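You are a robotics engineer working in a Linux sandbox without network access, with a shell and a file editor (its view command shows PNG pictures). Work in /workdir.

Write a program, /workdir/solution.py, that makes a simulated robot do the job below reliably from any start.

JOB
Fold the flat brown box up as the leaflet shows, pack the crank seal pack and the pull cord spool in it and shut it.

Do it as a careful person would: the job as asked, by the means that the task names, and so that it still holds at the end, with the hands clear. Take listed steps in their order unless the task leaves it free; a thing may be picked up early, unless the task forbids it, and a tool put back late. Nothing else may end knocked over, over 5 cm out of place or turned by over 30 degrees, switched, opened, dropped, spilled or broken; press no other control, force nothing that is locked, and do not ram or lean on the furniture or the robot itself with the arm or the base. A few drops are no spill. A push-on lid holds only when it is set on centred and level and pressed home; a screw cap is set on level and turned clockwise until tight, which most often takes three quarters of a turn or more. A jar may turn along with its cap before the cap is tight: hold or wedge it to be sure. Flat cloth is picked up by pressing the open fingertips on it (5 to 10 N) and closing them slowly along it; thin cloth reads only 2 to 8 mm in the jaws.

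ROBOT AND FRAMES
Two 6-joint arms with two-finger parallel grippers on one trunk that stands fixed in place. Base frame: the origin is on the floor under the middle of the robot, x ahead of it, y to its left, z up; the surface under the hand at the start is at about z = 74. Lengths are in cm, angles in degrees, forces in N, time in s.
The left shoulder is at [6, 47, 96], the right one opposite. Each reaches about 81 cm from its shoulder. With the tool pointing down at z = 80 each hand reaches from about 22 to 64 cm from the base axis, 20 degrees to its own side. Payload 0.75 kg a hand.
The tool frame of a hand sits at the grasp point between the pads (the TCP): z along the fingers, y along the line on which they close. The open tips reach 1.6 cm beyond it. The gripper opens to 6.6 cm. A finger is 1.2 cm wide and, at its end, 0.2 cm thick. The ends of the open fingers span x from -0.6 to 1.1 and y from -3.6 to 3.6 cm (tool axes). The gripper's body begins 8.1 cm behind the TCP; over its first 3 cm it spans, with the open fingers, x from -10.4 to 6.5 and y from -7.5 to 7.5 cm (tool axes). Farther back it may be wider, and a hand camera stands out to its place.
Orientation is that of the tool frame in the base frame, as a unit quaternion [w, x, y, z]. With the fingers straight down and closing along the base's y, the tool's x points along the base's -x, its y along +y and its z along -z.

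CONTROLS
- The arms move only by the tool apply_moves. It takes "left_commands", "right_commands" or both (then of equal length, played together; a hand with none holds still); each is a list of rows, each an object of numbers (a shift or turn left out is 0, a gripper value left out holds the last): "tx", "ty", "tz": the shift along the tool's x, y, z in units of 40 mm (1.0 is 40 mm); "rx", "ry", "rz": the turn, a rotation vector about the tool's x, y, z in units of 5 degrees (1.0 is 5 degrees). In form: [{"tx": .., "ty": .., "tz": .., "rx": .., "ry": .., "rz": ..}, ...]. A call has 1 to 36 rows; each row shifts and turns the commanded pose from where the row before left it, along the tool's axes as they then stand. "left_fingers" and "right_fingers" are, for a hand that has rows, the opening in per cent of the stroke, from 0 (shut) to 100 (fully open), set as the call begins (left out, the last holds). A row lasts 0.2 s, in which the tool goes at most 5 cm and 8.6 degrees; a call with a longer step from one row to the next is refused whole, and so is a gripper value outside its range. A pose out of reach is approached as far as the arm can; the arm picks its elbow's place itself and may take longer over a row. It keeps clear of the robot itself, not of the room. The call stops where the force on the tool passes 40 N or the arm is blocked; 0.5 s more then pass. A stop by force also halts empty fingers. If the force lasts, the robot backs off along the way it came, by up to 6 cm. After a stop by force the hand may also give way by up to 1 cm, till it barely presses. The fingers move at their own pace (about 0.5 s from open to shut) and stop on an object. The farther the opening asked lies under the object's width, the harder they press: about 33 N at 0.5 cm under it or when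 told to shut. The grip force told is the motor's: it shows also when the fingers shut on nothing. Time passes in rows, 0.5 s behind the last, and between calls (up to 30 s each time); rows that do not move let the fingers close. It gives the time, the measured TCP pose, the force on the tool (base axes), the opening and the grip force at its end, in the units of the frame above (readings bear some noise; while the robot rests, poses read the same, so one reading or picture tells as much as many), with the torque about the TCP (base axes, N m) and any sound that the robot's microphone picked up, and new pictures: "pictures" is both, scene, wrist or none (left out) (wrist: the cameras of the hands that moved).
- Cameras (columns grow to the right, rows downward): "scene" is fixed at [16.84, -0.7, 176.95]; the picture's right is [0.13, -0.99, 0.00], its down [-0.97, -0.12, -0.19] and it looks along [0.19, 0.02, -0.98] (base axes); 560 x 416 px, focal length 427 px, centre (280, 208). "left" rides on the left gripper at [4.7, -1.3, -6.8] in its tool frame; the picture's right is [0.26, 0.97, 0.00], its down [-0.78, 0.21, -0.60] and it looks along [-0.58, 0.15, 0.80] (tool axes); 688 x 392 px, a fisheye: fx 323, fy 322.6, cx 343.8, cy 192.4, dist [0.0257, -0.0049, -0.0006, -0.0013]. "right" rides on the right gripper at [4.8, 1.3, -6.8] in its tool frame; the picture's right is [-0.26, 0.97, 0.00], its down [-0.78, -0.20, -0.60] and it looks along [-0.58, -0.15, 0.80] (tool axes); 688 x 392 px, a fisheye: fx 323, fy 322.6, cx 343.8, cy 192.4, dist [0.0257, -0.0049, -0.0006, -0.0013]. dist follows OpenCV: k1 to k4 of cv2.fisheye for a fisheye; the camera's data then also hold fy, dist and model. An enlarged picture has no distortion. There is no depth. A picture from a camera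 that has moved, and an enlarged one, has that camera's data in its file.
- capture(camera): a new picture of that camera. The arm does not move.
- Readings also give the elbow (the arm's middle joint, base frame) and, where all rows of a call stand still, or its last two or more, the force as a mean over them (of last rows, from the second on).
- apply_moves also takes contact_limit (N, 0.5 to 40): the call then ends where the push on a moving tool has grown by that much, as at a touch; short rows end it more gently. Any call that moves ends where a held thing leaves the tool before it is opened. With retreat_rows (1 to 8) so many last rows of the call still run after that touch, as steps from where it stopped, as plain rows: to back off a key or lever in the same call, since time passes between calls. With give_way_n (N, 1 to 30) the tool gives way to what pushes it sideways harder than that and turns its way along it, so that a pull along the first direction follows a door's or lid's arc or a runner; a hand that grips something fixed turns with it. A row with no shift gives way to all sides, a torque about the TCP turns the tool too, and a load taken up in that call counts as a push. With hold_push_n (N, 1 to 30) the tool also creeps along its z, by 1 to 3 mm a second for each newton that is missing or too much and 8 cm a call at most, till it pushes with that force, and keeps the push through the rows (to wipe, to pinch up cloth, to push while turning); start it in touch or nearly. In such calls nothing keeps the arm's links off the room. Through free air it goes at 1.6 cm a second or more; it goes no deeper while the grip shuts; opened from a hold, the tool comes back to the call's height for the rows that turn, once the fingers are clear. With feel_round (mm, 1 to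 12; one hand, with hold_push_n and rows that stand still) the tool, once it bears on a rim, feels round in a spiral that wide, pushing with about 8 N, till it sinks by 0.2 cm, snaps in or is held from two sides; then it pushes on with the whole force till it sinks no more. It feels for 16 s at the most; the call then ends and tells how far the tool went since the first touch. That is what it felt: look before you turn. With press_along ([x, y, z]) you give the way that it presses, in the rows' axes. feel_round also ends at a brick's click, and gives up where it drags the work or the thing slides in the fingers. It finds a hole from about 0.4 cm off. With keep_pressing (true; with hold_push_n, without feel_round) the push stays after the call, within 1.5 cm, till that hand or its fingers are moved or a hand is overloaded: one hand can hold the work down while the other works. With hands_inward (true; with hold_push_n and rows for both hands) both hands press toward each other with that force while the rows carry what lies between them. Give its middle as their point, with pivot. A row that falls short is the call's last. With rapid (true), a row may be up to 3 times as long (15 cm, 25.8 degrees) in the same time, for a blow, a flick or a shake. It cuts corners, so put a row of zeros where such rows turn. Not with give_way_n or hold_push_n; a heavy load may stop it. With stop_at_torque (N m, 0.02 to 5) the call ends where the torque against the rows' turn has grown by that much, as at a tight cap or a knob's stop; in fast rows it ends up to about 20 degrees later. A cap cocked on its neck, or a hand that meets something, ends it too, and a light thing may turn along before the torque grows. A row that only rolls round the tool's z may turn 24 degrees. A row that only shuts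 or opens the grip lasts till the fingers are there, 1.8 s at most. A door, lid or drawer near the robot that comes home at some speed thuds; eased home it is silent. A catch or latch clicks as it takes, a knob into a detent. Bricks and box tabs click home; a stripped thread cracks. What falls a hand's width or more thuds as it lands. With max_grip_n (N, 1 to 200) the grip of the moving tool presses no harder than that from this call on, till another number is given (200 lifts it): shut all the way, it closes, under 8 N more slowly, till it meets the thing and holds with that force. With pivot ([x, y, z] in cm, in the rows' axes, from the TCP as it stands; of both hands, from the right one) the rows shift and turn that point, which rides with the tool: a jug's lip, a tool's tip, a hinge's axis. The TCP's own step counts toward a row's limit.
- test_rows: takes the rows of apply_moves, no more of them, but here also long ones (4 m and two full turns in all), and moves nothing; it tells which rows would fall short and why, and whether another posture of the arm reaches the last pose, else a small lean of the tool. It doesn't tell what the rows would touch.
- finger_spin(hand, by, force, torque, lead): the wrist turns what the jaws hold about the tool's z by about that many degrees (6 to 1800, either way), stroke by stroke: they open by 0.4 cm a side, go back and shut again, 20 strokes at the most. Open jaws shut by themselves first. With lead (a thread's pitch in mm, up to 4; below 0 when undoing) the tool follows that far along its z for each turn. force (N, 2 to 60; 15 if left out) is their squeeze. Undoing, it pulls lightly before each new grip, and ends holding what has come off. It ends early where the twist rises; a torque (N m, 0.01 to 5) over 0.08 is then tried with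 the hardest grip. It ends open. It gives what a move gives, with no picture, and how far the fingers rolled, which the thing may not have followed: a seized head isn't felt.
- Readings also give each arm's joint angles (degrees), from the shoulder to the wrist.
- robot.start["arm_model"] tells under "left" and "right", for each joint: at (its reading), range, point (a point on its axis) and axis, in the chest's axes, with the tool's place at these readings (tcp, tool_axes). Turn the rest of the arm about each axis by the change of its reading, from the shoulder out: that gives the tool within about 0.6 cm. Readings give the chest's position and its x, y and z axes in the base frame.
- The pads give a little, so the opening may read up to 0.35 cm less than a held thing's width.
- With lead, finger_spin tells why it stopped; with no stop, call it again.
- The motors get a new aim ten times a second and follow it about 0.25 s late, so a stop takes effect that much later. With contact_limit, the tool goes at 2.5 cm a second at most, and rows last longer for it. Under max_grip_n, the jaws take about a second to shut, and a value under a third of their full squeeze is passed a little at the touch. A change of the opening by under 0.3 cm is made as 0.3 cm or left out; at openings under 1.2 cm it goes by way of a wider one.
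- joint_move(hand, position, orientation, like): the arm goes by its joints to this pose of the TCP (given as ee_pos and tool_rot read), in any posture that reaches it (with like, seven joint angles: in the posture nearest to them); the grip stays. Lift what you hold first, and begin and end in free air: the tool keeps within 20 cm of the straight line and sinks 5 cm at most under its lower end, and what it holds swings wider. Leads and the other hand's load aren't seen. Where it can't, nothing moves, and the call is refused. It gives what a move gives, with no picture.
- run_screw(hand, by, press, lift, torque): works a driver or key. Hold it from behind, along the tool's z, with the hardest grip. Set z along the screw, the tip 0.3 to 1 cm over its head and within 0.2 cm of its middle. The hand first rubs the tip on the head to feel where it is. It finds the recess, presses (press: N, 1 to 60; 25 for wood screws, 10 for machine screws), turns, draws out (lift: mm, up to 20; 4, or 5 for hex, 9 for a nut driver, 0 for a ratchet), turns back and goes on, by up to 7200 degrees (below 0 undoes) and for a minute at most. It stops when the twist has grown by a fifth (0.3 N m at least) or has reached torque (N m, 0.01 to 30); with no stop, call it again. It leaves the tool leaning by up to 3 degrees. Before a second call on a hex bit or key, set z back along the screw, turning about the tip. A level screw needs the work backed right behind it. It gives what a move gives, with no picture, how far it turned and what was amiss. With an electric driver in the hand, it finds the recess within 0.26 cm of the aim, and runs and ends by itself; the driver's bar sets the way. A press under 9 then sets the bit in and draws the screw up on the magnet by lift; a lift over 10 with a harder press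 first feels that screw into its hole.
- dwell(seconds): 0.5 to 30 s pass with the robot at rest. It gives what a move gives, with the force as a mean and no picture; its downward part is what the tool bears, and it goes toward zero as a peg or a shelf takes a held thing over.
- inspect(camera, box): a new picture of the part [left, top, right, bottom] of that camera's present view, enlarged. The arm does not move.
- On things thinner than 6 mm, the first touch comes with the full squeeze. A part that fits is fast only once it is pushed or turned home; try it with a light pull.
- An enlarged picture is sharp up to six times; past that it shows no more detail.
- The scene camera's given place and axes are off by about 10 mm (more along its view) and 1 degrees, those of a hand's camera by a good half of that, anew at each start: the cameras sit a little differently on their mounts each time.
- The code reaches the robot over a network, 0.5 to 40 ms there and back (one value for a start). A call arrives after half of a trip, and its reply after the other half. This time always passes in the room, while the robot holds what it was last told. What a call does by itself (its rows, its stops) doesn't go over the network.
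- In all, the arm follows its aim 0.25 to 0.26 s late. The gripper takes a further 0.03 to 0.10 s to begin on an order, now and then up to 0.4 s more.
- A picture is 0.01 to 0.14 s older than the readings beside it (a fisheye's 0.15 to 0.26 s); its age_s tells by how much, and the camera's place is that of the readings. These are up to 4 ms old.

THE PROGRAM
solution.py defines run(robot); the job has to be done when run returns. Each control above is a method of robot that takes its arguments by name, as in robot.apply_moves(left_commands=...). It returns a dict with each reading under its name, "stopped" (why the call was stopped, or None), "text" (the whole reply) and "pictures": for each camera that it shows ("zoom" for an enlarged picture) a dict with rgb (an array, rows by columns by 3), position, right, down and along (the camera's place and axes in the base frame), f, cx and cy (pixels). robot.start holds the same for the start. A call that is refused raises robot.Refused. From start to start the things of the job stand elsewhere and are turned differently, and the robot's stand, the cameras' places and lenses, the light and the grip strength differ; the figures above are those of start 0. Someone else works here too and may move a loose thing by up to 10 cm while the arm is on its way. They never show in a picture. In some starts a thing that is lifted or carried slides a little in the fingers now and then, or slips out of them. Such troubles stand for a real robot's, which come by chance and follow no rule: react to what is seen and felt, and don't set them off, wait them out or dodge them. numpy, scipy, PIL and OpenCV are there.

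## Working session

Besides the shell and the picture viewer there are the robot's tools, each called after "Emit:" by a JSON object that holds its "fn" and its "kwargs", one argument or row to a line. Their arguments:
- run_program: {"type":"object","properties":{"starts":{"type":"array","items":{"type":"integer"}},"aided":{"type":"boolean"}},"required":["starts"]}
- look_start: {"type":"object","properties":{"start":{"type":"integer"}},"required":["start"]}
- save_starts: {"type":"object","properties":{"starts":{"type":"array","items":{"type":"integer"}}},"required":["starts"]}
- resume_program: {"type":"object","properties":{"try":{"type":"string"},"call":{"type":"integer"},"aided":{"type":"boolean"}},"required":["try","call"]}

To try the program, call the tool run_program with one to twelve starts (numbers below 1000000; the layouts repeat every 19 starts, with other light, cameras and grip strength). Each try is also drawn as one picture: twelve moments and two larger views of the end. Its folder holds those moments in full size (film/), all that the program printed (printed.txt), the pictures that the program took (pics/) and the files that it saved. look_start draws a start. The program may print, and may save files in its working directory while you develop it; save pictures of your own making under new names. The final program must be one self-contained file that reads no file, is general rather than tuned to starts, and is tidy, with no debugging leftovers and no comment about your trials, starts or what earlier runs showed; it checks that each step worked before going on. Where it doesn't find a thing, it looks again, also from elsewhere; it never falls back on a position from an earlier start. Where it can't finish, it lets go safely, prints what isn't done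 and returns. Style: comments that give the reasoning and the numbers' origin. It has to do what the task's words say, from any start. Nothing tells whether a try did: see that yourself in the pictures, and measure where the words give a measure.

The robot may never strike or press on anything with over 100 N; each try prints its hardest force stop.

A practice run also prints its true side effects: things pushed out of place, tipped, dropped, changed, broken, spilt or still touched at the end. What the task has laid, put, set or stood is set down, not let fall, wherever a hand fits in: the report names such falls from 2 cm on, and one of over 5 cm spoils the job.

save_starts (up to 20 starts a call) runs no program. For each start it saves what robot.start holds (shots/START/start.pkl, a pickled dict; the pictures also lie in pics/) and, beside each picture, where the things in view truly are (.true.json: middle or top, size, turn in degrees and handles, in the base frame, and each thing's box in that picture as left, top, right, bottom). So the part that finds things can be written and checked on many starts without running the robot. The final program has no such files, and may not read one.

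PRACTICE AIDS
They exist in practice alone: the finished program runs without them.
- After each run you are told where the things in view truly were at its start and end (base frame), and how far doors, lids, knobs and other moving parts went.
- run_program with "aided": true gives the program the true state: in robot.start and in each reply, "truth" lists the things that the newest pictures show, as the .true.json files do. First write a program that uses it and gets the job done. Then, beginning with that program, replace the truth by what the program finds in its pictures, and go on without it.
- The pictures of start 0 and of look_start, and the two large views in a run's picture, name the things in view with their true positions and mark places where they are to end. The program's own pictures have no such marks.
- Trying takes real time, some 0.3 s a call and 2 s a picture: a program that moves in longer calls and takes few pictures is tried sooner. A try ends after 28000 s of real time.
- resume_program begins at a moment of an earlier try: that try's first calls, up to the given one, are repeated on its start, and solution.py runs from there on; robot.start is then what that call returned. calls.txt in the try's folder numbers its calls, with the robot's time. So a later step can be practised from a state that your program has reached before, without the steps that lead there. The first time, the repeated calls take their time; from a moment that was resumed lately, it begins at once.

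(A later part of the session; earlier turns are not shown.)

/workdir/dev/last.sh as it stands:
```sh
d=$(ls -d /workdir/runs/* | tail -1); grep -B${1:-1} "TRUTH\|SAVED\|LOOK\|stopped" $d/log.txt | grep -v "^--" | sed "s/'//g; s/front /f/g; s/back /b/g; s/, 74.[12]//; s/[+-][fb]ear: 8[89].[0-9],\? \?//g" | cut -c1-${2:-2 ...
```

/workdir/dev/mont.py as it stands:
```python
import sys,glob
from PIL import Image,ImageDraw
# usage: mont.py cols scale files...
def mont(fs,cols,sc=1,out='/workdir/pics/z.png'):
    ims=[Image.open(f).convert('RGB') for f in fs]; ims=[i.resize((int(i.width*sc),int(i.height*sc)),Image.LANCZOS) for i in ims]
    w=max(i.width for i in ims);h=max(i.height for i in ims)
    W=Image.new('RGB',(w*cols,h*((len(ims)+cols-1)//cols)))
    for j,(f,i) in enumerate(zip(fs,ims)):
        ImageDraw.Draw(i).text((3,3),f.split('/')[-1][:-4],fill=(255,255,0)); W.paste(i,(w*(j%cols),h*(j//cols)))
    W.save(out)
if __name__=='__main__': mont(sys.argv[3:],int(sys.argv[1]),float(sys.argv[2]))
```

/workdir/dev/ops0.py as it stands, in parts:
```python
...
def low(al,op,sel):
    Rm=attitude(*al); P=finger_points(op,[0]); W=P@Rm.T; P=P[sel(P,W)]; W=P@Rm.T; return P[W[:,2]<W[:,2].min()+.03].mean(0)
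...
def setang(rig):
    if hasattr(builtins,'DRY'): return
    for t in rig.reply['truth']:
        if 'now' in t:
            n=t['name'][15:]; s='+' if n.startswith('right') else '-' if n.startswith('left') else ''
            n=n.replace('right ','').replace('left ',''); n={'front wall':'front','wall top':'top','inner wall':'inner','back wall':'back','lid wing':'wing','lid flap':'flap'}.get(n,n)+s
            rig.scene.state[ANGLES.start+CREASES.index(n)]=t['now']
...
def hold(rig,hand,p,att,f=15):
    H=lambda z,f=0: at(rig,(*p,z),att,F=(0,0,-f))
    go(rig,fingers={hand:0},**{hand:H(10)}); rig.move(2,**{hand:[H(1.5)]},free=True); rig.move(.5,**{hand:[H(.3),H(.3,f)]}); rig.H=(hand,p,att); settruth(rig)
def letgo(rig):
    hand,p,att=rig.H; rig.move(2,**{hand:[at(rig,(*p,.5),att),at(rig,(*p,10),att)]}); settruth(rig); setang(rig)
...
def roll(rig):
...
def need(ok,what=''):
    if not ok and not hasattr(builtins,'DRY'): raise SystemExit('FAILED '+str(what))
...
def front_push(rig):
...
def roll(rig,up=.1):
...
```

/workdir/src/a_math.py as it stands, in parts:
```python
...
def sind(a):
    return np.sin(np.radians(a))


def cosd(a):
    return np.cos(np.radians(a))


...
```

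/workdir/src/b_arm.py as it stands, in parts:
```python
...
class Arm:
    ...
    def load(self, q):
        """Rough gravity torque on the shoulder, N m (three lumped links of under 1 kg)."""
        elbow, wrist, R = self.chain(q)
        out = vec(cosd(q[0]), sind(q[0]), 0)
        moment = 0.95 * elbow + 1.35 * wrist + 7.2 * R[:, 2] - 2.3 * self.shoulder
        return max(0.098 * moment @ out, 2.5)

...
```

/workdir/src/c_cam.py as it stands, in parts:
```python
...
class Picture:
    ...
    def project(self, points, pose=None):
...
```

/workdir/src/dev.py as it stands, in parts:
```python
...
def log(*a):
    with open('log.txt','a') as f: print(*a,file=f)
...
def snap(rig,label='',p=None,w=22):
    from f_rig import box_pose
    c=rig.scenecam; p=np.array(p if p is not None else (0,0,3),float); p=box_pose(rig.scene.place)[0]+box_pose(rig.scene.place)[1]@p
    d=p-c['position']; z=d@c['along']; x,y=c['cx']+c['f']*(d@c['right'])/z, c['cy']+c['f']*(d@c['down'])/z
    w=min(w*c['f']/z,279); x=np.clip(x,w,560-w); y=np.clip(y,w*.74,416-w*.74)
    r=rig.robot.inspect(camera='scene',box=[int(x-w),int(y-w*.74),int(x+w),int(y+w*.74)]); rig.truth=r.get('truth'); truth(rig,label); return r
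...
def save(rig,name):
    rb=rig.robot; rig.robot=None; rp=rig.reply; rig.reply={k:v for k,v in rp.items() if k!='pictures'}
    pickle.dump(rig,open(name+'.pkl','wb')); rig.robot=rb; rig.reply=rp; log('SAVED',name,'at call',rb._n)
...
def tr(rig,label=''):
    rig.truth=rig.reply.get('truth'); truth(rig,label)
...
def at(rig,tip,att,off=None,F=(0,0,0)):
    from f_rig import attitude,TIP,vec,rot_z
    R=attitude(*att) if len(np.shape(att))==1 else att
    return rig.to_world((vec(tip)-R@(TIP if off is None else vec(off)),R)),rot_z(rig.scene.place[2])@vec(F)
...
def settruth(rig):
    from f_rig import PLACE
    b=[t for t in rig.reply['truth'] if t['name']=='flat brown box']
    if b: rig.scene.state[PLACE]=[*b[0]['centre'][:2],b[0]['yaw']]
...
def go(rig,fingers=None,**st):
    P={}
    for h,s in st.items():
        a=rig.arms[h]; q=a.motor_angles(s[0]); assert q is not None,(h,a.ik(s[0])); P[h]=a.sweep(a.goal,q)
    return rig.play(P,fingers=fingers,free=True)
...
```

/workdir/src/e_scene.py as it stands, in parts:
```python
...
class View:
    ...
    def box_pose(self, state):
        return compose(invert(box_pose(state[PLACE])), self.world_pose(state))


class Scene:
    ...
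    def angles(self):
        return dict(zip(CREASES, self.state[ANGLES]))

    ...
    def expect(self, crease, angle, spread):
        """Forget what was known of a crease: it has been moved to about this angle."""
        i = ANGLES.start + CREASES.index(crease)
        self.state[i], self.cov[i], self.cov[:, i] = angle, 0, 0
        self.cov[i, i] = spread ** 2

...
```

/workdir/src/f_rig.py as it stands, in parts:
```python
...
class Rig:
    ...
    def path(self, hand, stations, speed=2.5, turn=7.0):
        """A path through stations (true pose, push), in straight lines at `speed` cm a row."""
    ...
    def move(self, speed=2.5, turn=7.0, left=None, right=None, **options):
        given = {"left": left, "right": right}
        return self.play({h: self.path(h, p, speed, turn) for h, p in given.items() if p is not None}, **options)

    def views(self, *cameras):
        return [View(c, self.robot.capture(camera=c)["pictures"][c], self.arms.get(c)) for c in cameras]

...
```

```bash
cd /workdir && sh dev/last.sh 2 300 | sed 's/[+-]\(side\|[fb]ear\): 8[5-9].[0-9],\? \?//g; s/t[0-9.]* R\[[^]]*\]//'
```

```text
#4 t343.3 L[-0.   4.5  1.5] e[-0.04  0.07  0.11] F[-4  4  4] o0.0
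#5 t345.9 L[-0.   4.5  0.3] e[-0.01  0.12  0.03] F[ 6 -8 20] o0.0
SAVED hold at call 5
#8  e[-0.11 -0.74 -0.13] F[ -8 -14  12] o6.6
#9  e[-0.07  0.3  -0.09] F[ -2 -12  -3] o6.6
TRUTH {lean: 14, gap: 0.7, N: 13, pause: False, dn: 3, op: 6.6, z0: 0, slide: True} ([32.1, 2.0], 0.0, 0) {inner wall: 6.5, wall top: 6.5, fwall: 0.6, }
#13  e[-0.23  0.36  0.17] F[ -4 -16  -3] o6.6
#14  e[-0.15  0.32 -0.02] F[ -3 -13  -3] o6.6
TRUTH {lean: 14, gap: 0.7, N: 13, pause: True, dn: 3, op: 6.6, z0: 0, slide: True} ([32.1, 2.1], 0.0, 0) {inner wall: 5.9, wall top: 6.0, fwall: 1.7, }
#17  e[-0.16 -0.16 -0.06] F[ 1 -2  8] o6.6
#18  e[-0.06  0.26 -0.12] F[ -2 -11  -5] o6.6
TRUTH {lean: 14, gap: 0.35, N: 13, pause: False, dn: 3, op: 6.6, z0: 0, slide: False} ([32.2, 2.2], 0.0, 0) {inner wall: 5.6, wall top: 5.7, fwall: 1.4, }
#21  e[-0.13 -0.16 -0.09] F[ 1 -1 12] o6.6
#22  e[-0.17  0.13 -0.14] F[-2 -8 -5] o6.6
TRUTH {lean: 14, gap: 0.35, N: 8, pause: False, dn: 3, op: 6.6, z0: 0, slide: False} ([32.2, 2.2], 0.0, 0) {inner wall: 3.5, wall top: 3.8, fwall: 3.7, }
#26  e[-0.23  0.26  0.06] F[ -4 -12  -3] o6.6
#27  e[-0.18  0.14 -0.28] F[ -2 -10  -5] o6.6
TRUTH {lean: 14, gap: 0.6, N: 10, pause: True, dn: 3, op: 6.6, z0: 0, slide: False} ([32.2, 2.2], 0.0, 0) {inner wall: 3.5, wall top: 3.9, fwall: 3.3, }
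#30  e[-0.15 -0.07 -0.13] F[ 0  1 12] o6.6
#31  e[-0.03  0.22 -0.07] F[ -2 -11  -4] o6.6
TRUTH {lean: 6, gap: 0.4, N: 10, pause: False, dn: 3, op: 6.6, z0: 0, slide: False} ([32.2, 2.2], 0.0, 0) {inner wall: 4.4, wall top: 4.8, fwall: 3.5, }
#34  e[ 0.05 -0.14 -0.07] F[ 0 -2 18] o6.5
#35  e[-0.01  0.15 -0.11] F[ 0 -9 -3] o6.6
TRUTH {lean: 25, gap: 0.4, N: 10, pause: False, dn: 3, op: 6.6, z0: 0, slide: False} ([32.2, 2.3], 0.0, 0) {inner wall: 4.5, wall top: 4.9, fwall: 2.7, }
#38  e[-0.15 -0.16 -0.12] F[-1 -2  8] o0.0
#39  e[-0.    0.23 -0.14] F[ -1 -10  -4] o0.0
TRUTH {lean: 3, gap: 0.4, N: 10, pause: False, dn: 3, op: 0, z0: 0, slide: False} ([32.2, 2.3], 1.0, 0) {inner wall: 4.3, wall top: 4.6, fwall: 2.7, }
#42  e[-0.26 -0.2  -0.04] F[-2 -3  9] o0.0
#43  e[-0.14  0.25 -0.18] F[ -2 -11  -4] o0.0
TRUTH {lean: 12, gap: 0.4, N: 10, pause: False, dn: 3, op: 0, z0: 0, slide: False} ([32.2, 2.3], 1.0, 0) {inner wall: 3.9, wall top: 4.2, fwall: 2.8, }
#46  e[-0.19 -0.06 -0.11] F[2 0 9] o0.0
#47  e[-0.3   0.21 -0.16] F[-3 -6 -4] o0.0
TRUTH {lean: 3, gap: 0.4, N: 6, pause: False, dn: 3, op: 0, z0: 0, slide: False} ([32.2, 2.3], 1.0, 0) {inner wall: 3.1, wall top: 3.5, fwall: 4.5, }
#50  e[-0.15 -0.08  0.11] F[ 0 -2 21] o6.6
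#51  e[-0.06  0.12 -0.07] F[ -2 -10  -5] o6.6
TRUTH {lean: 14, gap: 0.4, N: 10, pause: False, dn: 3, op: 6.6, z0: -0.2, slide: False} ([32.2, 2.3], 1.0, 0) {inner wall: 3.6, wall top: 3.9, fwall: 3.3, }
#54  e[-0.39 -0.14 -0.22] F[1 2 2] o6.6
#55  e[-0.11  0.23 -0.1 ] F[ -1 -10  -4] o6.6
TRUTH {lean: 14, gap: 0.4, N: 10, pause: False, dn: 3, op: 6.6, z0: 0.2, slide: False} ([32.2, 2.3], 1.0, 0) {inner wall: 5.1, wall top: 5.3, fwall: 2.8, }ls: cannot access '/workdir/runs/037_start1/pics': No such file or directory
```

```bash
cd /workdir
cat >> dev/ops0.py <<'EOF'
def pry(rig,hand,t,edge,r,N=11,a1=50,lean=14):
    al=(0,-t*lean,0); o=low(al,6.6,lambda P,W:(t*W[:,1]>t*W[:,1].mean())&(np.abs(P[:,1])<3.4)); m=vec(1,-t,1)
    P=lambda v,z,F=(0,0,0): at(rig,(0,t*(edge-v),z),al,o,F=m*F)
    arc=lambda a,N,T: P(r-r*cosd(a),r*sind(a),vec(0,cosd(a),-sind(a))*N+vec(0,sind(a),cosd(a))*T)
    go(rig,fingers={hand:6.6},**{hand:P(-1,9)}); rig.move(2,**{hand:[P(-.4,1.2)]},free=True)
    need(rig.move(.4,**{hand:[P(-.4,0,(0,0,-2))]})); need(rig.move(.4,**{hand:[arc(0,N,-2)]}))
    need(rig.move(.4,**{hand:[arc(0,N,0),arc(10,N,1.5),arc(15,N,2)]})); tr(rig,'lift0')
    need(rig.move(.4,**{hand:[arc(a,N*np.interp(a,(30,70),(1,.5)),2) for a in np.linspace(15,a1,5)[1:]]},wait=8)); tr(rig,'lift')
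    rig.move(.8,**{hand:[P(-1.2,3)]}); tr(rig,'off'); settruth(rig); setang(rig)
EOF
cat > solution.py <<'EOF'
import sys
sys.path.insert(0,'/workdir/dev')
from ops0 import *
def run(robot):
    rig=load(robot,'037_start1/hold')
    pry(rig,'right',-1,19.77,6.2); need(rig.scene.angles['top']>3)
    front_push(rig); save(rig,'up')
    if hasattr(builtins,'DRY'): rig.scene.expect('front',52,1)
    roll(rig); letgo(rig)
    snap(rig); save(rig,'e')
EOF
python3 dev/dry.py
```

```text
dry ok
```

Emit:
{"fn": "resume_program", "kwargs": {
  "try": "037_start1",
  "call": 146,
  "aided": true
}}

```text
start 1: the program crashed; ended at 358 s after 7 calls; force stops 0; side effects: pb is still touched; picture: runs/038_start1/film.png
truly, at the start (base frame, cm): flat brown box middle [32.0, 11.5, 74.1], turned 2.0 degrees; crank seal pack middle [30.2, -30.9, 74.9], turned -1.0 degrees; flat brown box inside top [32.0, 11.6, 74.3], turned 2.0 degrees; pull cord spool middle [34.4, -18.1, 75.0], turned -73.0 degrees; flat brown box front wall middle [32.4, 0.9, 74.1], turned to -0.0 degrees (shut 90.0, open 0.0); flat brown box wall top middle [32.4, -2.3, 74.1], turned to -0.0 degrees (shut 90.0, open 0.0); flat brown box left front ear middle [20.8, 0.9, 74.1], turned to -0.0 degrees (shut 90.0, open 0.0); flat brown box left side middle [20.5, 11.1, 74.1], turned to -0.0 degrees (shut 90.0, open 0.0); flat brown box inner wall middle [32.5, -5.5, 74.1], turned to -0.0 degrees (shut 90.0, open 0.0); flat brown box right front ear middle [43.9, 1.5, 74.1], turned to -0.0 degrees (shut 90.0, open 0.0); flat brown box right side middle [43.6, 11.8, 74.1], turned to -0.0 degrees (shut 90.0, open 0.0); flat brown box back wall middle [31.7, 22.0, 74.1], turned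 to -0.0 degrees (shut 90.0, open 0.0); flat brown box left back ear middle [20.2, 21.4, 74.1], turned to 0.0 degrees (shut 90.0, open 0.0); flat brown box right back ear middle [43.3, 22.1, 74.1], turned to 0.0 degrees (shut 90.0, open 0.0); flat brown box lid middle [31.4, 32.1, 74.1], turned to 0.0 degrees (shut 90.0, open 0.0); flat brown box left lid wing middle [21.0, 32.1, 74.1], turned to 0.0 degrees (shut 90.0, open 0.0)
truly, at the end (base frame, cm): flat brown box middle [32.1, 2.0, 74.1], turned 0.0 degrees; crank seal pack middle [30.2, -30.9, 74.9], turned -1.0 degrees; flat brown box inside top [32.1, 2.2, 74.3], turned 0.0 degrees; pull cord spool middle [45.6, -29.6, 75.0], turned -73.0 degrees; flat brown box back wall middle [32.1, 12.6, 74.1], turned to 0.1 degrees (shut 90.0, open 0.0); flat brown box inner wall middle [31.9, -15.0, 74.2], turned to 0.2 degrees (shut 90.0, open 0.0); flat brown box right back ear middle [38.0, 9.4, 77.2], turned to 88.3 degrees (shut 90.0, open 0.0); flat brown box left back ear middle [26.2, 9.5, 77.2], turned to 87.3 degrees (shut 90.0, open 0.0); flat brown box wall top middle [31.9, -11.8, 74.2], turned to 0.0 degrees (shut 90.0, open 0.0); flat brown box front wall middle [32.0, -8.6, 74.2], turned to 0.4 degrees (shut 90.0, open 0.0); flat brown box right side middle [40.8, 1.9, 77.1], turned to 87.6 degrees (shut 90.0, open 0.0); flat brown box left side middle [23.2, 2.1, 77.1], turned to 85.9 degrees (shut 90.0, open 0.0); flat brown box left front ear middle [26.1, -5.4, 77.3], turned to 86.7 degrees (shut 90.0, open 0.0); flat brown box right front ear middle [37.8, -5.5, 77.2], turned to 87.5 degrees (shut 90.0, open 0.0); flat brown box lid middle [32.2, 22.6, 74.2], turned to -0.1 degrees (shut 90.0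, open 0.0); flat brown box right lid wing middle [42.6, 22.9, 74.2], turned to 0.3 degrees (shut 90.0, open 0.0)
truly, parts that move: flat brown box front wall turns from 90 (shut) to 0 (open) degrees: -0 at the start, -0 to 1.7 on the way, 0.4 at the end; flat brown box wall top turns from 90 (shut) to 0 (open) degrees: -0 at the start, -0.2 to 6.1 on the way, 0 at the end; flat brown box left front ear turns from 90 (shut) to 0 (open) degrees: -0 at the start, -0 to 86.7 on the way, 86.7 at the end; flat brown box left side turns from 90 (shut) to 0 (open) degrees: -0 at the start, -0 to 85.9 on the way, 85.9 at the end; flat brown box inner wall turns from 90 (shut) to 0 (open) degrees: -0 at the start, -0 to 6 on the way, 0.2 at the end; flat brown box right front ear turns from 90 (shut) to 0 (open) degrees: -0 at the start, -0 to 87.5 on the way, 87.5 at the end; flat brown box right side turns from 90 (shut) to 0 (open) degrees: -0 at the start, -0 to 87.6 on the way, 87.6 at the end; flat brown box back wall turns from 90 (shut) to 0 (open) degrees: -0 at the start, -0 to 0.1 on the way, 0.1 at the end
FAILED
```

```bash
cd /workdir && sh dev/last.sh 1 300 | sed 's/[+-]bear: 8[5-9].[0-9],\? \?//g; s/t[0-9.]* R\[[^]]*\]//'
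```

```text
#6  e[0.02 0.32 0.09] F[  0 -10  -5] o6.6
TRUTH lift0 ([32.1, 2.0], 0.0, 0) {inner wall: 6.0, wall top: 6.1, fwall: 1.7, +side: 87.6, -side: 85.9, +fear: 87.5, -fear: 86.7}
#7  e[-0.33  0.49 -0.1 ] F[ 0 -1 -4] o6.6
TRUTH lift ([32.1, 2.0], 0.0, 0) {-fear: 86.7, +fear: 87.5, +side: 87.6, -side: 85.9}
#8  e[-0.1   0.16  0.1 ] F[ 5  5 -4] o6.6
TRUTH off ([32.1, 2.0], 0.0, 0) {+side: 87.6, -side: 85.9, -fear: 86.7, +fear: 87.5}ls: cannot access '/workdir/runs/038_start1/pics': No such file or directory
```

```bash
cd /workdir && cat >> dev/ops0.py <<'EOF'
def pry(rig,hand,t,edge,r,N=14,strokes=((19,14),(50,8)),lean=14):
    al=(0,-t*lean,0); o=low(al,6.6,lambda P,W:(t*W[:,1]>t*W[:,1].mean())&(np.abs(P[:,1])<3.4)); m=vec(1,-t,1)
    P=lambda v,z,F=(0,0,0): at(rig,(0,t*(edge-v),z),al,o,F=m*F)
    arc=lambda a,N,T: P(r-r*cosd(a),r*sind(a),vec(0,cosd(a),-sind(a))*N+vec(0,sind(a),cosd(a))*T)
    go(rig,fingers={hand:6.6},**{hand:P(-1,9)}); rig.move(2,**{hand:[P(-.4,1.2)]},free=True)
    for a1,wait in strokes:
        need(rig.move(.4,**{hand:[P(-.4,0,(0,0,-2))]})); need(rig.move(.4,**{hand:[arc(0,N,-3)]})); tr(rig,'press')
        need(rig.move(.4,**{hand:[arc(a,N*np.interp(a,(30,70),(1,.5)),min(a*.15,2)) for a in np.linspace(0,a1,5)]},wait=wait)); tr(rig,'lift')
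        rig.move(.5,**{hand:[arc(a1*.6,N*.6,0),arc(a1*.3,0,0),P(-.6,r*sind(a1*.3))]}); tr(rig,'off'); settruth(rig); setang(rig)
EOF
python3 dev/dry.py
```

```text
dry ok
```

Emit:
{"fn": "resume_program", "kwargs": {
  "try": "037_start1",
  "call": 146,
  "aided": true
}}

```text
start 1: the program ran to its end; ended at 410 s after 29 calls; force stops 0; side effects: none; picture: runs/039_start1/film.png
truly, at the start (base frame, cm): flat brown box middle [32.0, 11.5, 74.1], turned 2.0 degrees; crank seal pack middle [30.2, -30.9, 74.9], turned -1.0 degrees; flat brown box inside top [32.0, 11.6, 74.3], turned 2.0 degrees; pull cord spool middle [34.4, -18.1, 75.0], turned -73.0 degrees; flat brown box front wall middle [32.4, 0.9, 74.1], turned to -0.0 degrees (shut 90.0, open 0.0); flat brown box wall top middle [32.4, -2.3, 74.1], turned to -0.0 degrees (shut 90.0, open 0.0); flat brown box left front ear middle [20.8, 0.9, 74.1], turned to -0.0 degrees (shut 90.0, open 0.0); flat brown box left side middle [20.5, 11.1, 74.1], turned to -0.0 degrees (shut 90.0, open 0.0); flat brown box inner wall middle [32.5, -5.5, 74.1], turned to -0.0 degrees (shut 90.0, open 0.0); flat brown box right front ear middle [43.9, 1.5, 74.1], turned to -0.0 degrees (shut 90.0, open 0.0); flat brown box right side middle [43.6, 11.8, 74.1], turned to -0.0 degrees (shut 90.0, open 0.0); flat brown box back wall middle [31.7, 22.0, 74.1], turned to -0.0 degrees (shut 90.0, open 0.0); flat brown box left back ear middle [20.2, 21.4, 74.1], turned to 0.0 degrees (shut 90.0, open 0.0); flat brown box right back ear middle [43.3, 22.1, 74.1], turned to 0.0 degrees (shut 90.0, open 0.0); flat brown box lid middle [31.4, 32.1, 74.1], turned to 0.0 degrees (shut 90.0, open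 0.0); flat brown box left lid wing middle [21.0, 32.1, 74.1], turned to 0.0 degrees (shut 90.0, open 0.0)
truly, at the end (base frame, cm): flat brown box middle [32.0, 2.3, 74.1], turned 0.0 degrees; crank seal pack middle [30.2, -30.9, 74.9], turned -1.0 degrees; flat brown box inside top [32.0, 2.5, 74.3], turned 0.0 degrees; pull cord spool middle [45.6, -29.6, 75.0], turned -73.0 degrees; flat brown box wall top middle [32.0, -5.0, 80.1], turned to 69.4 degrees (shut 90.0, open 0.0); flat brown box inner wall middle [32.0, -4.6, 77.3], turned to 109.2 degrees (shut 90.0, open 0.0); flat brown box front wall middle [32.0, -5.3, 77.1], turned to 89.9 degrees (shut 90.0, open 0.0); flat brown box right front ear middle [37.7, -5.0, 77.1], turned to 89.6 degrees (shut 90.0, open 0.0); flat brown box left front ear middle [26.2, -5.0, 77.1], turned to 89.6 degrees (shut 90.0, open 0.0); flat brown box right back ear middle [37.7, 9.7, 77.1], turned to 88.2 degrees (shut 90.0, open 0.0); flat brown box left back ear middle [26.2, 9.8, 77.1], turned to 87.2 degrees (shut 90.0, open 0.0); flat brown box back wall middle [32.0, 12.9, 74.2], turned to 0.0 degrees (shut 90.0, open 0.0); flat brown box right side middle [40.7, 2.3, 77.1], turned to 90.0 degrees (shut 90.0, open 0.0); flat brown box left side middle [23.3, 2.3, 77.1], turned to 88.4 degrees (shut 90.0, open 0.0); flat brown box lid middle [32.0, 23.0, 74.2], turned to -0.0 degrees (shut 90.0, open 0.0); flat brown box right lid wing middle [42.5, 23.3, 74.2], turned to 0.3 degrees (shut 90.0, open 0.0)
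truly, parts that move: flat brown box front wall turns from 90 (shut) to 0 (open) degrees: -0 at the start, -0 to 90 on the way, 89.9 at the end; flat brown box wall top turns from 90 (shut) to 0 (open) degrees: -0 at the start, -0.3 to 97.2 on the way, 69.4 at the end; flat brown box left front ear turns from 90 (shut) to 0 (open) degrees: -0 at the start, -0 to 92 on the way, 89.6 at the end; flat brown box left side turns from 90 (shut) to 0 (open) degrees: -0 at the start, -0 to 90.6 on the way, 88.4 at the end; flat brown box inner wall turns from 90 (shut) to 0 (open) degrees: -0 at the start, -0.2 to 109.6 on the way, 109.2 at the end; flat brown box right front ear turns from 90 (shut) to 0 (open) degrees: -0 at the start, -0 to 90.6 on the way, 89.6 at the end; flat brown box right side turns from 90 (shut) to 0 (open) degrees: -0 at the start, -0 to 90.1 on the way, 90 at the end; flat brown box back wall turns from 90 (shut) to 0 (open) degrees: -0 at the start, -0 to 0.3 on the way, 0 at the end
```

```bash
cd /workdir && sh dev/last.sh 1 300 | sed 's/[+-]bear: 8[5-9].[0-9],\? \?//g; s/t[0-9.]* R\[[^]]*\]//'
```

```text
#5  e[-0.03  0.33  0.2 ] F[ -2 -14  -2] o6.6
TRUTH press ([32.1, 2.0], 0.0, 0) {+side: 87.6, -side: 85.9, -fear: 86.7, +fear: 87.5}
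#6  e[-0.28  1.48  0.73] F[ 1  0 -4] o6.6
TRUTH lift ([32.1, 2.1], 0.0, 0) {-fear: 86.7, +fear: 87.5, +side: 87.6, -side: 85.9}
#7  e[0.17 0.07 0.04] F[ 3  4 -4] o6.6
TRUTH off ([32.1, 2.1], 0.0, 0) {+side: 87.6, -side: 85.9, +fear: 87.5, -fear: 86.7}
#9  e[-0.14  0.24  0.05] F[ -3 -15  -3] o6.6
TRUTH press ([32.1, 2.1], 0.0, 0) {fwall: 0.8, +side: 87.6, -side: 85.9, +fear: 87.5, -fear: 86.7}
#10  e[-0.08 -0.06 -0.13] F[ 0 -7 -1] o6.6
TRUTH lift ([32.1, 2.2], 0.0, 0) {inner wall: 15.0, wall top: 30.6, fwall: 1.7, +fear: 87.4, -fear: 86.7, +side: 87.6, -side: 85.9}
#11  e[-0.04 -0.01  0.04] F[ 4  4 -4] o6.6
TRUTH off ([32.1, 2.2], 0.0, 0) {inner wall: 2.8, wall top: 12.5, fwall: 0.6, +side: 87.6, -side: 85.9, +fear: 87.4, -fear: 86.7}
#13  e[-0.01 -0.19  0.06] F[-3 -2  4] o6.6
TRUTH under ([32.1, 2.2], 0.0, 0) {inner wall: 2.8, wall top: 12.5, fwall: 0.6, +side: 87.6, -side: 85.9, +fear: 87.4, -fear: 86.7}
#14  e[ 0.17 -0.12 -0.02] F[ 0 -4 -6] o6.6
TRUTH 30 ([32.1, 2.2], 0.0, 0) {inner wall: 10.2, wall top: 26.0, fwall: 14.7, +fear: 87.4, +side: 87.6, -fear: 86.7, -side: 85.9}
#15  e[-0.15  0.03 -0.03] F[-4 -5  3] o6.6
TRUTH up ([32.1, 2.2], 0.0, 0) {inner wall: 7.2, wall top: 20.4, fwall: 86.8, +side: 87.6, -side: 85.8, }
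#16  e[ 0.03 -0.06  0.03] F[ 5  4 -4] o6.6
TRUTH off ([32.1, 2.2], 0.0, 0) {inner wall: 3.3, wall top: 13.1, +side: 87.6, fwall: 45.3, -side: 85.8, }
SAVED up at call 16
#18  e[-0.26 -0.33 -0.33] F[-3 -4  4] o6.6
TRUTH 90 ([32.1, 2.2], 0.0, 0) {wall top: 75.8, inner wall: 14.7, fwall: 87.2, -fear: 91.2, +side: 87.9, -side: 86.8}
#19  e[-0.24 -0.29 -0.26] F[-5 -5  3] o5.7
TRUTH 110 ([32.1, 2.2], 0.0, 0) {wall top: 93.9, inner wall: 15.2, fwall: 87.4, -fear: 92.0, +fear: 90.6, +side: 90.1, -side: 90.5}
#20  e[-0.19 -0.21 -0.09] F[-5 -6  5] o4.8
TRUTH 128 ([32.1, 2.2], 0.0, 0) {inner wall: 35.2, wall top: 92.0, fwall: 87.8, -fear: 90.8, +side: 90.1, -side: 90.6}
#21  e[-0.18 -0.19 -0.02] F[-5 -5  5] o3.8
TRUTH 146 ([32.1, 2.2], 0.0, 0) {inner wall: 48.6, fwall: 88.7, wall top: 97.1, +side: 90.1, -side: 90.3}
#22  e[-0.22  0.07  0.13] F[-5 -3  5] o2.5
TRUTH 162 ([32.1, 2.2], 0.0, 0) {inner wall: 63.2, fwall: 89.0, wall top: 97.2, +side: 90.1, -side: 90.3}
#23  e[-0.2   0.23  0.56] F[3 9 4] o0.8
TRUTH 180 ([32.1, 2.2], 0.0, 0) {inner wall: 109.6, fwall: 90.0, wall top: 70.5, +side: 90.0, -side: 88.3}
TRUTH (held, 0.82, None) ([32.1, 2.2], 0.0, 0) {inner wall: 109.6, fwall: 90.0, wall top: 70.5, +side: 90.0, -side: 88.3}
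TRUTH (held, 0.82, None) ([32.1, 2.2], 0.0, 0) {inner wall: 109.6, fwall: 90.0, wall top: 70.5, +side: 90.0, -side: 88.4}
TRUTH  ([32.1, 2.2], 0.0, 0) {inner wall: 109.6, fwall: 90.0, wall top: 70.5, +side: 90.0, -side: 88.4}
#27  e[0.02 0.13 0.18] F[ 3  4 -2] o3.0
TRUTH open ([32.1, 2.2], 0.0, 0) {inner wall: 109.3, fwall: 89.9, wall top: 69.4, +side: 90.0, -side: 88.4}
#28  e[-0.29  0.03 -0.17] F[ 0 -1 -4] o3.0
TRUTH off ([32.1, 2.2], 0.0, 0) {wall top: 69.4, inner wall: 109.2, fwall: 89.9, +side: 90.0, -side: 88.4}
#29 t409.8 L[-0.   4.5 10. ] e[0.08 0.12 0.03] F[-1  1 -4] o0.0
TRUTH  ([32.0, 2.3], 0.0, 0) {wall top: 69.4, inner wall: 109.2, fwall: 89.9, +side: 90.0, -side: 88.4}
SAVED e at call 30
```

```bash
cd /workdir
cat >> dev/ops0.py <<'EOF'
def pry(rig,hand,t,edge,r,N=12,strokes=((50,8),),lean=14,dn=7,done=lambda A:True):
    al=(0,-t*lean,0); o=low(al,6.6,lambda P,W:(t*W[:,1]>t*W[:,1].mean())&(np.abs(P[:,1])<3.4)); m=vec(1,-t,1)
    P=lambda v,z,F=(0,0,0): at(rig,(0,t*(edge-v),z),al,o,F=m*F)
    arc=lambda a,N,T: P(r-r*cosd(a),r*sind(a),vec(0,cosd(a),-sind(a))*N+vec(0,sind(a),cosd(a))*T)
    go(rig,fingers={hand:6.6},**{hand:P(-1,9)}); rig.move(2,**{hand:[P(-.4,1.2)]},free=True)
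    for a1,wait in strokes:
        need(rig.move(.4,**{hand:[P(-.4,0,(0,0,-2))]})); need(rig.move(.4,**{hand:[arc(0,N,-dn)]})); tr(rig,'press')
        need(rig.move(.4,**{hand:[arc(a,N*np.interp(a,(30,70),(1,.5)),min(a*.15,2)) for a in np.linspace(0,a1,5)]},wait=wait)); tr(rig,'lift')
        rig.move(.5,**{hand:[arc(a1*.6,N*.6,0),arc(a1*.3,0,0),P(-.6,r*sind(a1*.3))]}); tr(rig,'off'); settruth(rig); setang(rig)
        if done(rig.scene.angles): break
def back_push(rig):
    al=(0,-35,0); o=low(al,6.6,lambda P,W:(W[:,1]>W[:,1].mean())&(np.abs(P[:,1])<3.4))
    P=lambda v,z,F=(0,0,0): at(rig,(0,v,z),al,o,F=F)
    arc=lambda a,r,T=1: P(7.65+r*cosd(a),r*sind(a),vec(0,-sind(a),cosd(a))*T)
    rig.move(1.5,left=[P(34,2.5)],free=True)
    need(rig.move(.5,left=[P(33.6,.55),P(31.8,.55)])); tr(rig,'under')
    need(rig.move(1,left=[arc(5,23.5),arc(12,22.5),arc(30,21.8)])); tr(rig,30)
    need(rig.move(1.5,left=[arc(a,21.5) for a in (45,60,75,88,100)],wait=15)); tr(rig,'up')
    rig.move(2,left=[arc(a,21.5,0) for a in (80,60,45)]+[arc(42,27,0)]); tr(rig,'off'); setang(rig); settruth(rig)
EOF
cat > solution.py <<'EOF'
import sys
sys.path.insert(0,'/workdir/dev')
from ops0 import *
def run(robot):
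    rig=load(robot,'039_start1/e')
    go(rig,left=at(rig,(0,25,12),(0,-20,0)))
    H=lambda z,f=0: at(rig,(0,-7.1,z),(0,0,0),F=(0,0,-f))
    go(rig,right=H(10),fingers={'right':0}); rig.move(1,right=[H(7)],free=True)
    for f in (4,9,15): rig.move(.4,right=[H(6.15,f)],wait=2); tr(rig,('top',f))
    rig.move(1,right=[H(10)]); tr(rig,'off'); save(rig,'front')
    hold(rig,'right',(0,-1),(0,15,0),20)
    pry(rig,'left',1,32.67,5.5,N=10,strokes=[(50,8)]*3,done=lambda A:A['flap']>5); need(rig.scene.angles['flap']>5)
    back_push(rig); snap(rig,p=(0,12,6)); save(rig,'e')
EOF
python3 dev/dry.py
```

```text
dry ok
```

Emit:
{"fn": "resume_program", "kwargs": {
  "try": "039_start1",
  "call": 175,
  "aided": true
}}

```text
start 1: the program ran to its end; ended at 455 s after 22 calls; force stops 0; side effects: pb is still touched; picture: runs/040_start1/film.png
truly, at the start (base frame, cm): flat brown box middle [32.0, 11.5, 74.1], turned 2.0 degrees; crank seal pack middle [30.2, -30.9, 74.9], turned -1.0 degrees; flat brown box inside top [32.0, 11.6, 74.3], turned 2.0 degrees; pull cord spool middle [34.4, -18.1, 75.0], turned -73.0 degrees; flat brown box front wall middle [32.4, 0.9, 74.1], turned to -0.0 degrees (shut 90.0, open 0.0); flat brown box wall top middle [32.4, -2.3, 74.1], turned to -0.0 degrees (shut 90.0, open 0.0); flat brown box left front ear middle [20.8, 0.9, 74.1], turned to -0.0 degrees (shut 90.0, open 0.0); flat brown box left side middle [20.5, 11.1, 74.1], turned to -0.0 degrees (shut 90.0, open 0.0); flat brown box inner wall middle [32.5, -5.5, 74.1], turned to -0.0 degrees (shut 90.0, open 0.0); flat brown box right front ear middle [43.9, 1.5, 74.1], turned to -0.0 degrees (shut 90.0, open 0.0); flat brown box right side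 middle [43.6, 11.8, 74.1], turned to -0.0 degrees (shut 90.0, open 0.0); flat brown box back wall middle [31.7, 22.0, 74.1], turned to -0.0 degrees (shut 90.0, open 0.0); flat brown box left back ear middle [20.2, 21.4, 74.1], turned to 0.0 degrees (shut 90.0, open 0.0); flat brown box right back ear middle [43.3, 22.1, 74.1], turned to 0.0 degrees (shut 90.0, open 0.0); flat brown box lid middle [31.4, 32.1, 74.1], turned to 0.0 degrees (shut 90.0, open 0.0); flat brown box left lid wing middle [21.0, 32.1, 74.1], turned to 0.0 degrees (shut 90.0, open 0.0)
truly, at the end (base frame, cm): flat brown box middle [31.9, 2.0, 74.1], turned 0.0 degrees; crank seal pack middle [30.2, -30.9, 74.9], turned -1.0 degrees; flat brown box inside top [31.9, 2.1, 74.3], turned 0.0 degrees; pull cord spool middle [45.6, -29.6, 75.0], turned -73.0 degrees; flat brown box inner wall middle [31.9, -5.0, 77.3], turned to 108.2 degrees (shut 90.0, open 0.0); flat brown box front wall middle [31.9, -5.7, 77.1], turned to 89.8 degrees (shut 90.0, open 0.0); flat brown box lid flap middle [32.0, 26.8, 88.6], turned to 20.6 degrees (shut 90.0, open 0.0); flat brown box wall top middle [31.9, -5.4, 80.1], turned to 69.6 degrees (shut 90.0, open 0.0); flat brown box right front ear middle [37.6, -5.4, 77.1], turned to 89.6 degrees (shut 90.0, open 0.0); flat brown box left front ear middle [26.1, -5.4, 77.1], turned to 89.6 degrees (shut 90.0, open 0.0); flat brown box right side middle [40.6, 1.9, 77.1], turned to 89.9 degrees (shut 90.0, open 0.0); flat brown box left side middle [23.2, 2.0, 77.1], turned to 88.3 degrees (shut 90.0, open 0.0); flat brown box right back ear middle [37.7, 9.3, 77.0], turned to 89.4 degrees (shut 90.0, open 0.0); flat brown box left back ear middle [26.2, 9.4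, 77.1], turned to 88.8 degrees (shut 90.0, open 0.0); flat brown box back wall middle [32.0, 11.9, 75.9], turned to 37.8 degrees (shut 90.0, open 0.0); flat brown box lid middle [32.0, 19.9, 82.1], turned to 0.1 degrees (shut 90.0, open 0.0)
truly, parts that move: flat brown box front wall turns from 90 (shut) to 0 (open) degrees: -0 at the start, -0 to 90 on the way, 89.8 at the end; flat brown box wall top turns from 90 (shut) to 0 (open) degrees: -0 at the start, -0.3 to 97.2 on the way, 69.6 at the end; flat brown box left front ear turns from 90 (shut) to 0 (open) degrees: -0 at the start, -0 to 92 on the way, 89.6 at the end; flat brown box left side turns from 90 (shut) to 0 (open) degrees: -0 at the start, -0 to 90.6 on the way, 88.3 at the end; flat brown box inner wall turns from 90 (shut) to 0 (open) degrees: -0 at the start, -0.2 to 109.6 on the way, 108.2 at the end; flat brown box right front ear turns from 90 (shut) to 0 (open) degrees: -0 at the start, -0 to 90.6 on the way, 89.6 at the end; flat brown box right side turns from 90 (shut) to 0 (open) degrees: -0 at the start, -0 to 90.1 on the way, 89.9 at the end; flat brown box back wall turns from 90 (shut) to 0 (open) degrees: -0 at the start, -0 to 90.4 on the way, 37.8 at the end
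```

```bash
cd /workdir && sh dev/last.sh 1 300 | sed 's/[+-]bear: 8[5-9].[0-9],\? \?//g; s/t[0-9.]* \([RL]\)\[[^]]*\]/\1/; s/[+-]side: \(8[89]\|90\).[0-9],\? \?//g'
```

```text
#5 R e[-0.41 -0.07 -0.01] F[-2 -2 12] o0.0
TRUTH (top, 4) ([32.0, 2.3], 0.0, 0) {wall top: 69.6, inner wall: 109.0, fwall: 89.9, }
#6 R e[-0.39 -0.05 -0.02] F[ 2  2 20] o0.0
TRUTH (top, 9) ([32.0, 2.3], 0.0, 0) {wall top: 69.6, inner wall: 109.0, fwall: 90.0, }
#7 R e[-0.37 -0.07 -0.02] F[ 1  4 26] o0.0
TRUTH (top, 15) ([32.0, 2.3], 0.0, 0) {wall top: 69.8, inner wall: 108.7, fwall: 89.9, }
#8 R e[-0.34 -0.09 -0.22] F[ 0  1 -3] o0.0
TRUTH off ([32.0, 2.3], 0.0, 0) {wall top: 69.7, inner wall: 108.8, fwall: 89.8, }
SAVED fat call 8
#15 L e[-0.21  0.09 -0.05] F[-7 15 15] o6.6
TRUTH press ([32.0, 2.3], 0.0, 0) {inner wall: 108.8, fwall: 89.8, wall top: 69.5, }
#16 L e[-0.26  0.15 -0.2 ] F[ 0  5 -4] o6.6
TRUTH lift ([32.0, 2.0], 0.0, 0) {lid flap: 44.7, inner wall: 108.7, fwall: 89.8, wall top: 69.5, lid: 1.6, }
#17 L e[-0.06 -0.16  0.05] F[ 4 -1 -5] o6.6
TRUTH off ([32.0, 2.0], 0.0, 0) {lid flap: 18.8, inner wall: 108.6, fwall: 89.8, wall top: 69.5, }
#19 L e[-0.37 -0.08 -0.12] F[-4  1  3] o6.6
TRUTH under ([32.0, 2.0], 0.0, 0) {lid flap: 18.8, inner wall: 108.5, fwall: 89.8, wall top: 69.5, }
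#20 L e[-0.17  0.23 -0.28] F[-1  0 -6] o6.6
TRUTH 30 ([32.0, 2.0], 0.0, 0) {lid flap: 27.1, inner wall: 108.5, fwall: 89.8, wall top: 69.5, lid: 13.7, bwall: 16.3}
#21 L e[ 0.09  0.21 -0.15] F[-4  5  0] o6.6
TRUTH up ([31.9, 2.0], 0.0, 0) {lid flap: 22.4, inner wall: 108.3, fwall: 89.8, wall top: 69.5, bwall: 90.4, +bear: 90.0, -bear: 90.0, lid: 11.1}
#22 L e[-0.05  0.2  -0.19] F[ 3 -2 -2] o6.6
TRUTH off ([31.9, 2.0], 0.0, 0) {inner wall: 108.2, fwall: 89.8, lid flap: 20.6, wall top: 69.6, bwall: 37.8}
TRUTH  ([31.9, 2.0], 0.0, 0) {inner wall: 108.2, fwall: 89.8, lid flap: 20.6, wall top: 69.6, bwall: 37.8}
SAVED e at call 23
```

```bash
cd /workdir && cat > solution.py <<'EOF'
import sys
sys.path.insert(0,'/workdir/dev')
from ops0 import *
def run(robot):
    rig=load(robot,'040_start1/front')
    go(rig,right=at(rig,(0,-25,12),(0,20,0)))
    go(rig,left=at(rig,(3,6,9),(0,-15,-80)),fingers={'left':6.6})
    v=rig.views('left')[0]; x=v.picture.project(vec(4.5,-6.9,.5),v.box_pose(rig.scene.state)); log(x)
    r=robot.inspect(camera='left',box=[int(x[0]-80),int(x[1]-50),int(x[0]+80),int(x[1]+50)])
    log([k for k in r if k!='pictures']); log(rig.reply['text'])
    log([t for t in rig.reply['truth'] if 'inner' in t['name'] or 'top' in t['name']])
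EOF
python3 dev/dry.py 2>&1 | tail -2; grep -i -l "click" runs/*/log.txt runs/*/printed.txt
```

```text
                    ^^^^^^^^^^^^^^^^^^
AttributeError: 'RB' object has no attribute 'capture'
```

Emit:
{"fn": "resume_program", "kwargs": {
  "try": "040_start1",
  "call": 182,
  "aided": true
}}

```text
start 1: the program ran to its end; ended at 425 s after 4 calls; force stops 0; side effects: none; picture: runs/041_start1/film.png
truly, at the start (base frame, cm): flat brown box middle [32.0, 11.5, 74.1], turned 2.0 degrees; crank seal pack middle [30.2, -30.9, 74.9], turned -1.0 degrees; flat brown box inside top [32.0, 11.6, 74.3], turned 2.0 degrees; pull cord spool middle [34.4, -18.1, 75.0], turned -73.0 degrees; flat brown box front wall middle [32.4, 0.9, 74.1], turned to -0.0 degrees (shut 90.0, open 0.0); flat brown box wall top middle [32.4, -2.3, 74.1], turned to -0.0 degrees (shut 90.0, open 0.0); flat brown box left front ear middle [20.8, 0.9, 74.1], turned to -0.0 degrees (shut 90.0, open 0.0); flat brown box left side middle [20.5, 11.1, 74.1], turned to -0.0 degrees (shut 90.0, open 0.0); flat brown box inner wall middle [32.5, -5.5, 74.1], turned to -0.0 degrees (shut 90.0, open 0.0); flat brown box right front ear middle [43.9, 1.5, 74.1], turned to -0.0 degrees (shut 90.0, open 0.0); flat brown box right side middle [43.6, 11.8, 74.1], turned to -0.0 degrees (shut 90.0, open 0.0); flat brown box back wall middle [31.7, 22.0, 74.1], turned to -0.0 degrees (shut 90.0, open 0.0); flat brown box left back ear middle [20.2, 21.4, 74.1], turned to 0.0 degrees (shut 90.0, open 0.0); flat brown box right back ear middle [43.3, 22.1, 74.1], turned to 0.0 degrees (shut 90.0, open 0.0); flat brown box lid middle [31.4, 32.1, 74.1], turned to 0.0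 degrees (shut 90.0, open 0.0); flat brown box left lid wing middle [21.0, 32.1, 74.1], turned to 0.0 degrees (shut 90.0, open 0.0)
truly, at the end (base frame, cm): flat brown box middle [32.0, 2.3, 74.2], turned 0.0 degrees; crank seal pack middle [30.2, -30.9, 74.9], turned -1.0 degrees; flat brown box inside top [32.0, 2.5, 74.3], turned 0.0 degrees; pull cord spool middle [45.6, -29.6, 75.0], turned -73.0 degrees; flat brown box right back ear middle [37.7, 9.8, 77.1], turned to 88.2 degrees (shut 90.0, open 0.0); flat brown box right side middle [40.7, 2.3, 77.1], turned to 90.0 degrees (shut 90.0, open 0.0); flat brown box left back ear middle [26.2, 9.8, 77.1], turned to 87.2 degrees (shut 90.0, open 0.0); flat brown box back wall middle [32.0, 12.9, 74.2], turned to -0.0 degrees (shut 90.0, open 0.0); flat brown box wall top middle [32.0, -5.0, 80.1], turned to 69.7 degrees (shut 90.0, open 0.0); flat brown box left side middle [23.3, 2.3, 77.1], turned to 88.3 degrees (shut 90.0, open 0.0); flat brown box inner wall middle [32.0, -4.6, 77.3], turned to 108.8 degrees (shut 90.0, open 0.0); flat brown box right front ear middle [37.7, -5.0, 77.1], turned to 89.6 degrees (shut 90.0, open 0.0); flat brown box front wall middle [32.0, -5.3, 77.1], turned to 89.8 degrees (shut 90.0, open 0.0); flat brown box lid middle [32.0, 23.0, 74.1], turned to 0.0 degrees (shut 90.0, open 0.0); flat brown box right lid wing middle [42.5, 23.3, 74.2], turned to 0.3 degrees (shut 90.0, open 0.0); flat brown box left lid wing middle [21.6, 23.3, 74.2], turned to 0.3 degrees (shut 90.0, open 0.0)
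truly, parts that move: flat brown box front wall turns from 90 (shut) to 0 (open) degrees: -0 at the start, -0 to 90 on the way, 89.8 at the end; flat brown box wall top turns from 90 (shut) to 0 (open) degrees: -0 at the start, -0 to 69.8 on the way, 69.7 at the end; flat brown box left front ear turns from 90 (shut) to 0 (open) degrees: -0 at the start, -0 to 89.6 on the way, 89.6 at the end; flat brown box left side turns from 90 (shut) to 0 (open) degrees: -0 at the start, -0 to 88.4 on the way, 88.3 at the end; flat brown box inner wall turns from 90 (shut) to 0 (open) degrees: -0 at the start, -0 to 109.2 on the way, 108.8 at the end; flat brown box right front ear turns from 90 (shut) to 0 (open) degrees: -0 at the start, -0 to 89.6 on the way, 89.6 at the end; flat brown box right side turns from 90 (shut) to 0 (open) degrees: -0 at the start, -0 to 90 on the way, 90 at the end; flat brown box back wall turns from 90 (shut) to 0 (open) degrees: -0 at the start, -0 to -0 on the way, -0 at the end
```

```bash
cd /workdir && cut -c1-1500 runs/041_start1/log.txt | grep -v "^left_\|^right_\|^chest"; python3 dev/mont.py 2 1 runs/041_start1/pics/*left.png runs/041_start1/pics/*zoom.png
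```

```text
#2 t421.7 R[ -0. -25.  12.] e[ 0.06  0.24 -0.02] F[ 5  3 -1] o0.0
#3 t424.4 L[3. 6. 9.] e[-0.05  0.33 -0.18] F[-5  6  0] o6.6
[304.52 190.07]
['stopped', 'text', '4.12 times; it has an f, cx and cy of its own', 'truth']
time_s: 424.4
left joints allow a turn about the tool's z of: [130.0, -210.0]
[{'name': 'flat brown box wall top', 'centre': [32.0, -5.0, 80.1], 'moves': 'turns', 'axis': [-1.0, 0.0, 0.0], 'pivot': [32.0, -5.3, 80.0], 'now': 69.7, 'shut_open': [90.0, 0.0]}, {'name': 'flat brown box inner wall', 'centre': [32.0, -4.6, 77.3], 'handles': [[32.0, -4.5, 75.3]], 'moves': 'turns', 'axis': [-1.0, 0.0, 0.0], 'pivot': [32.0, -4.7, 80.2], 'now': 108.8, 'shut_open': [90.0, 0.0]}]
```

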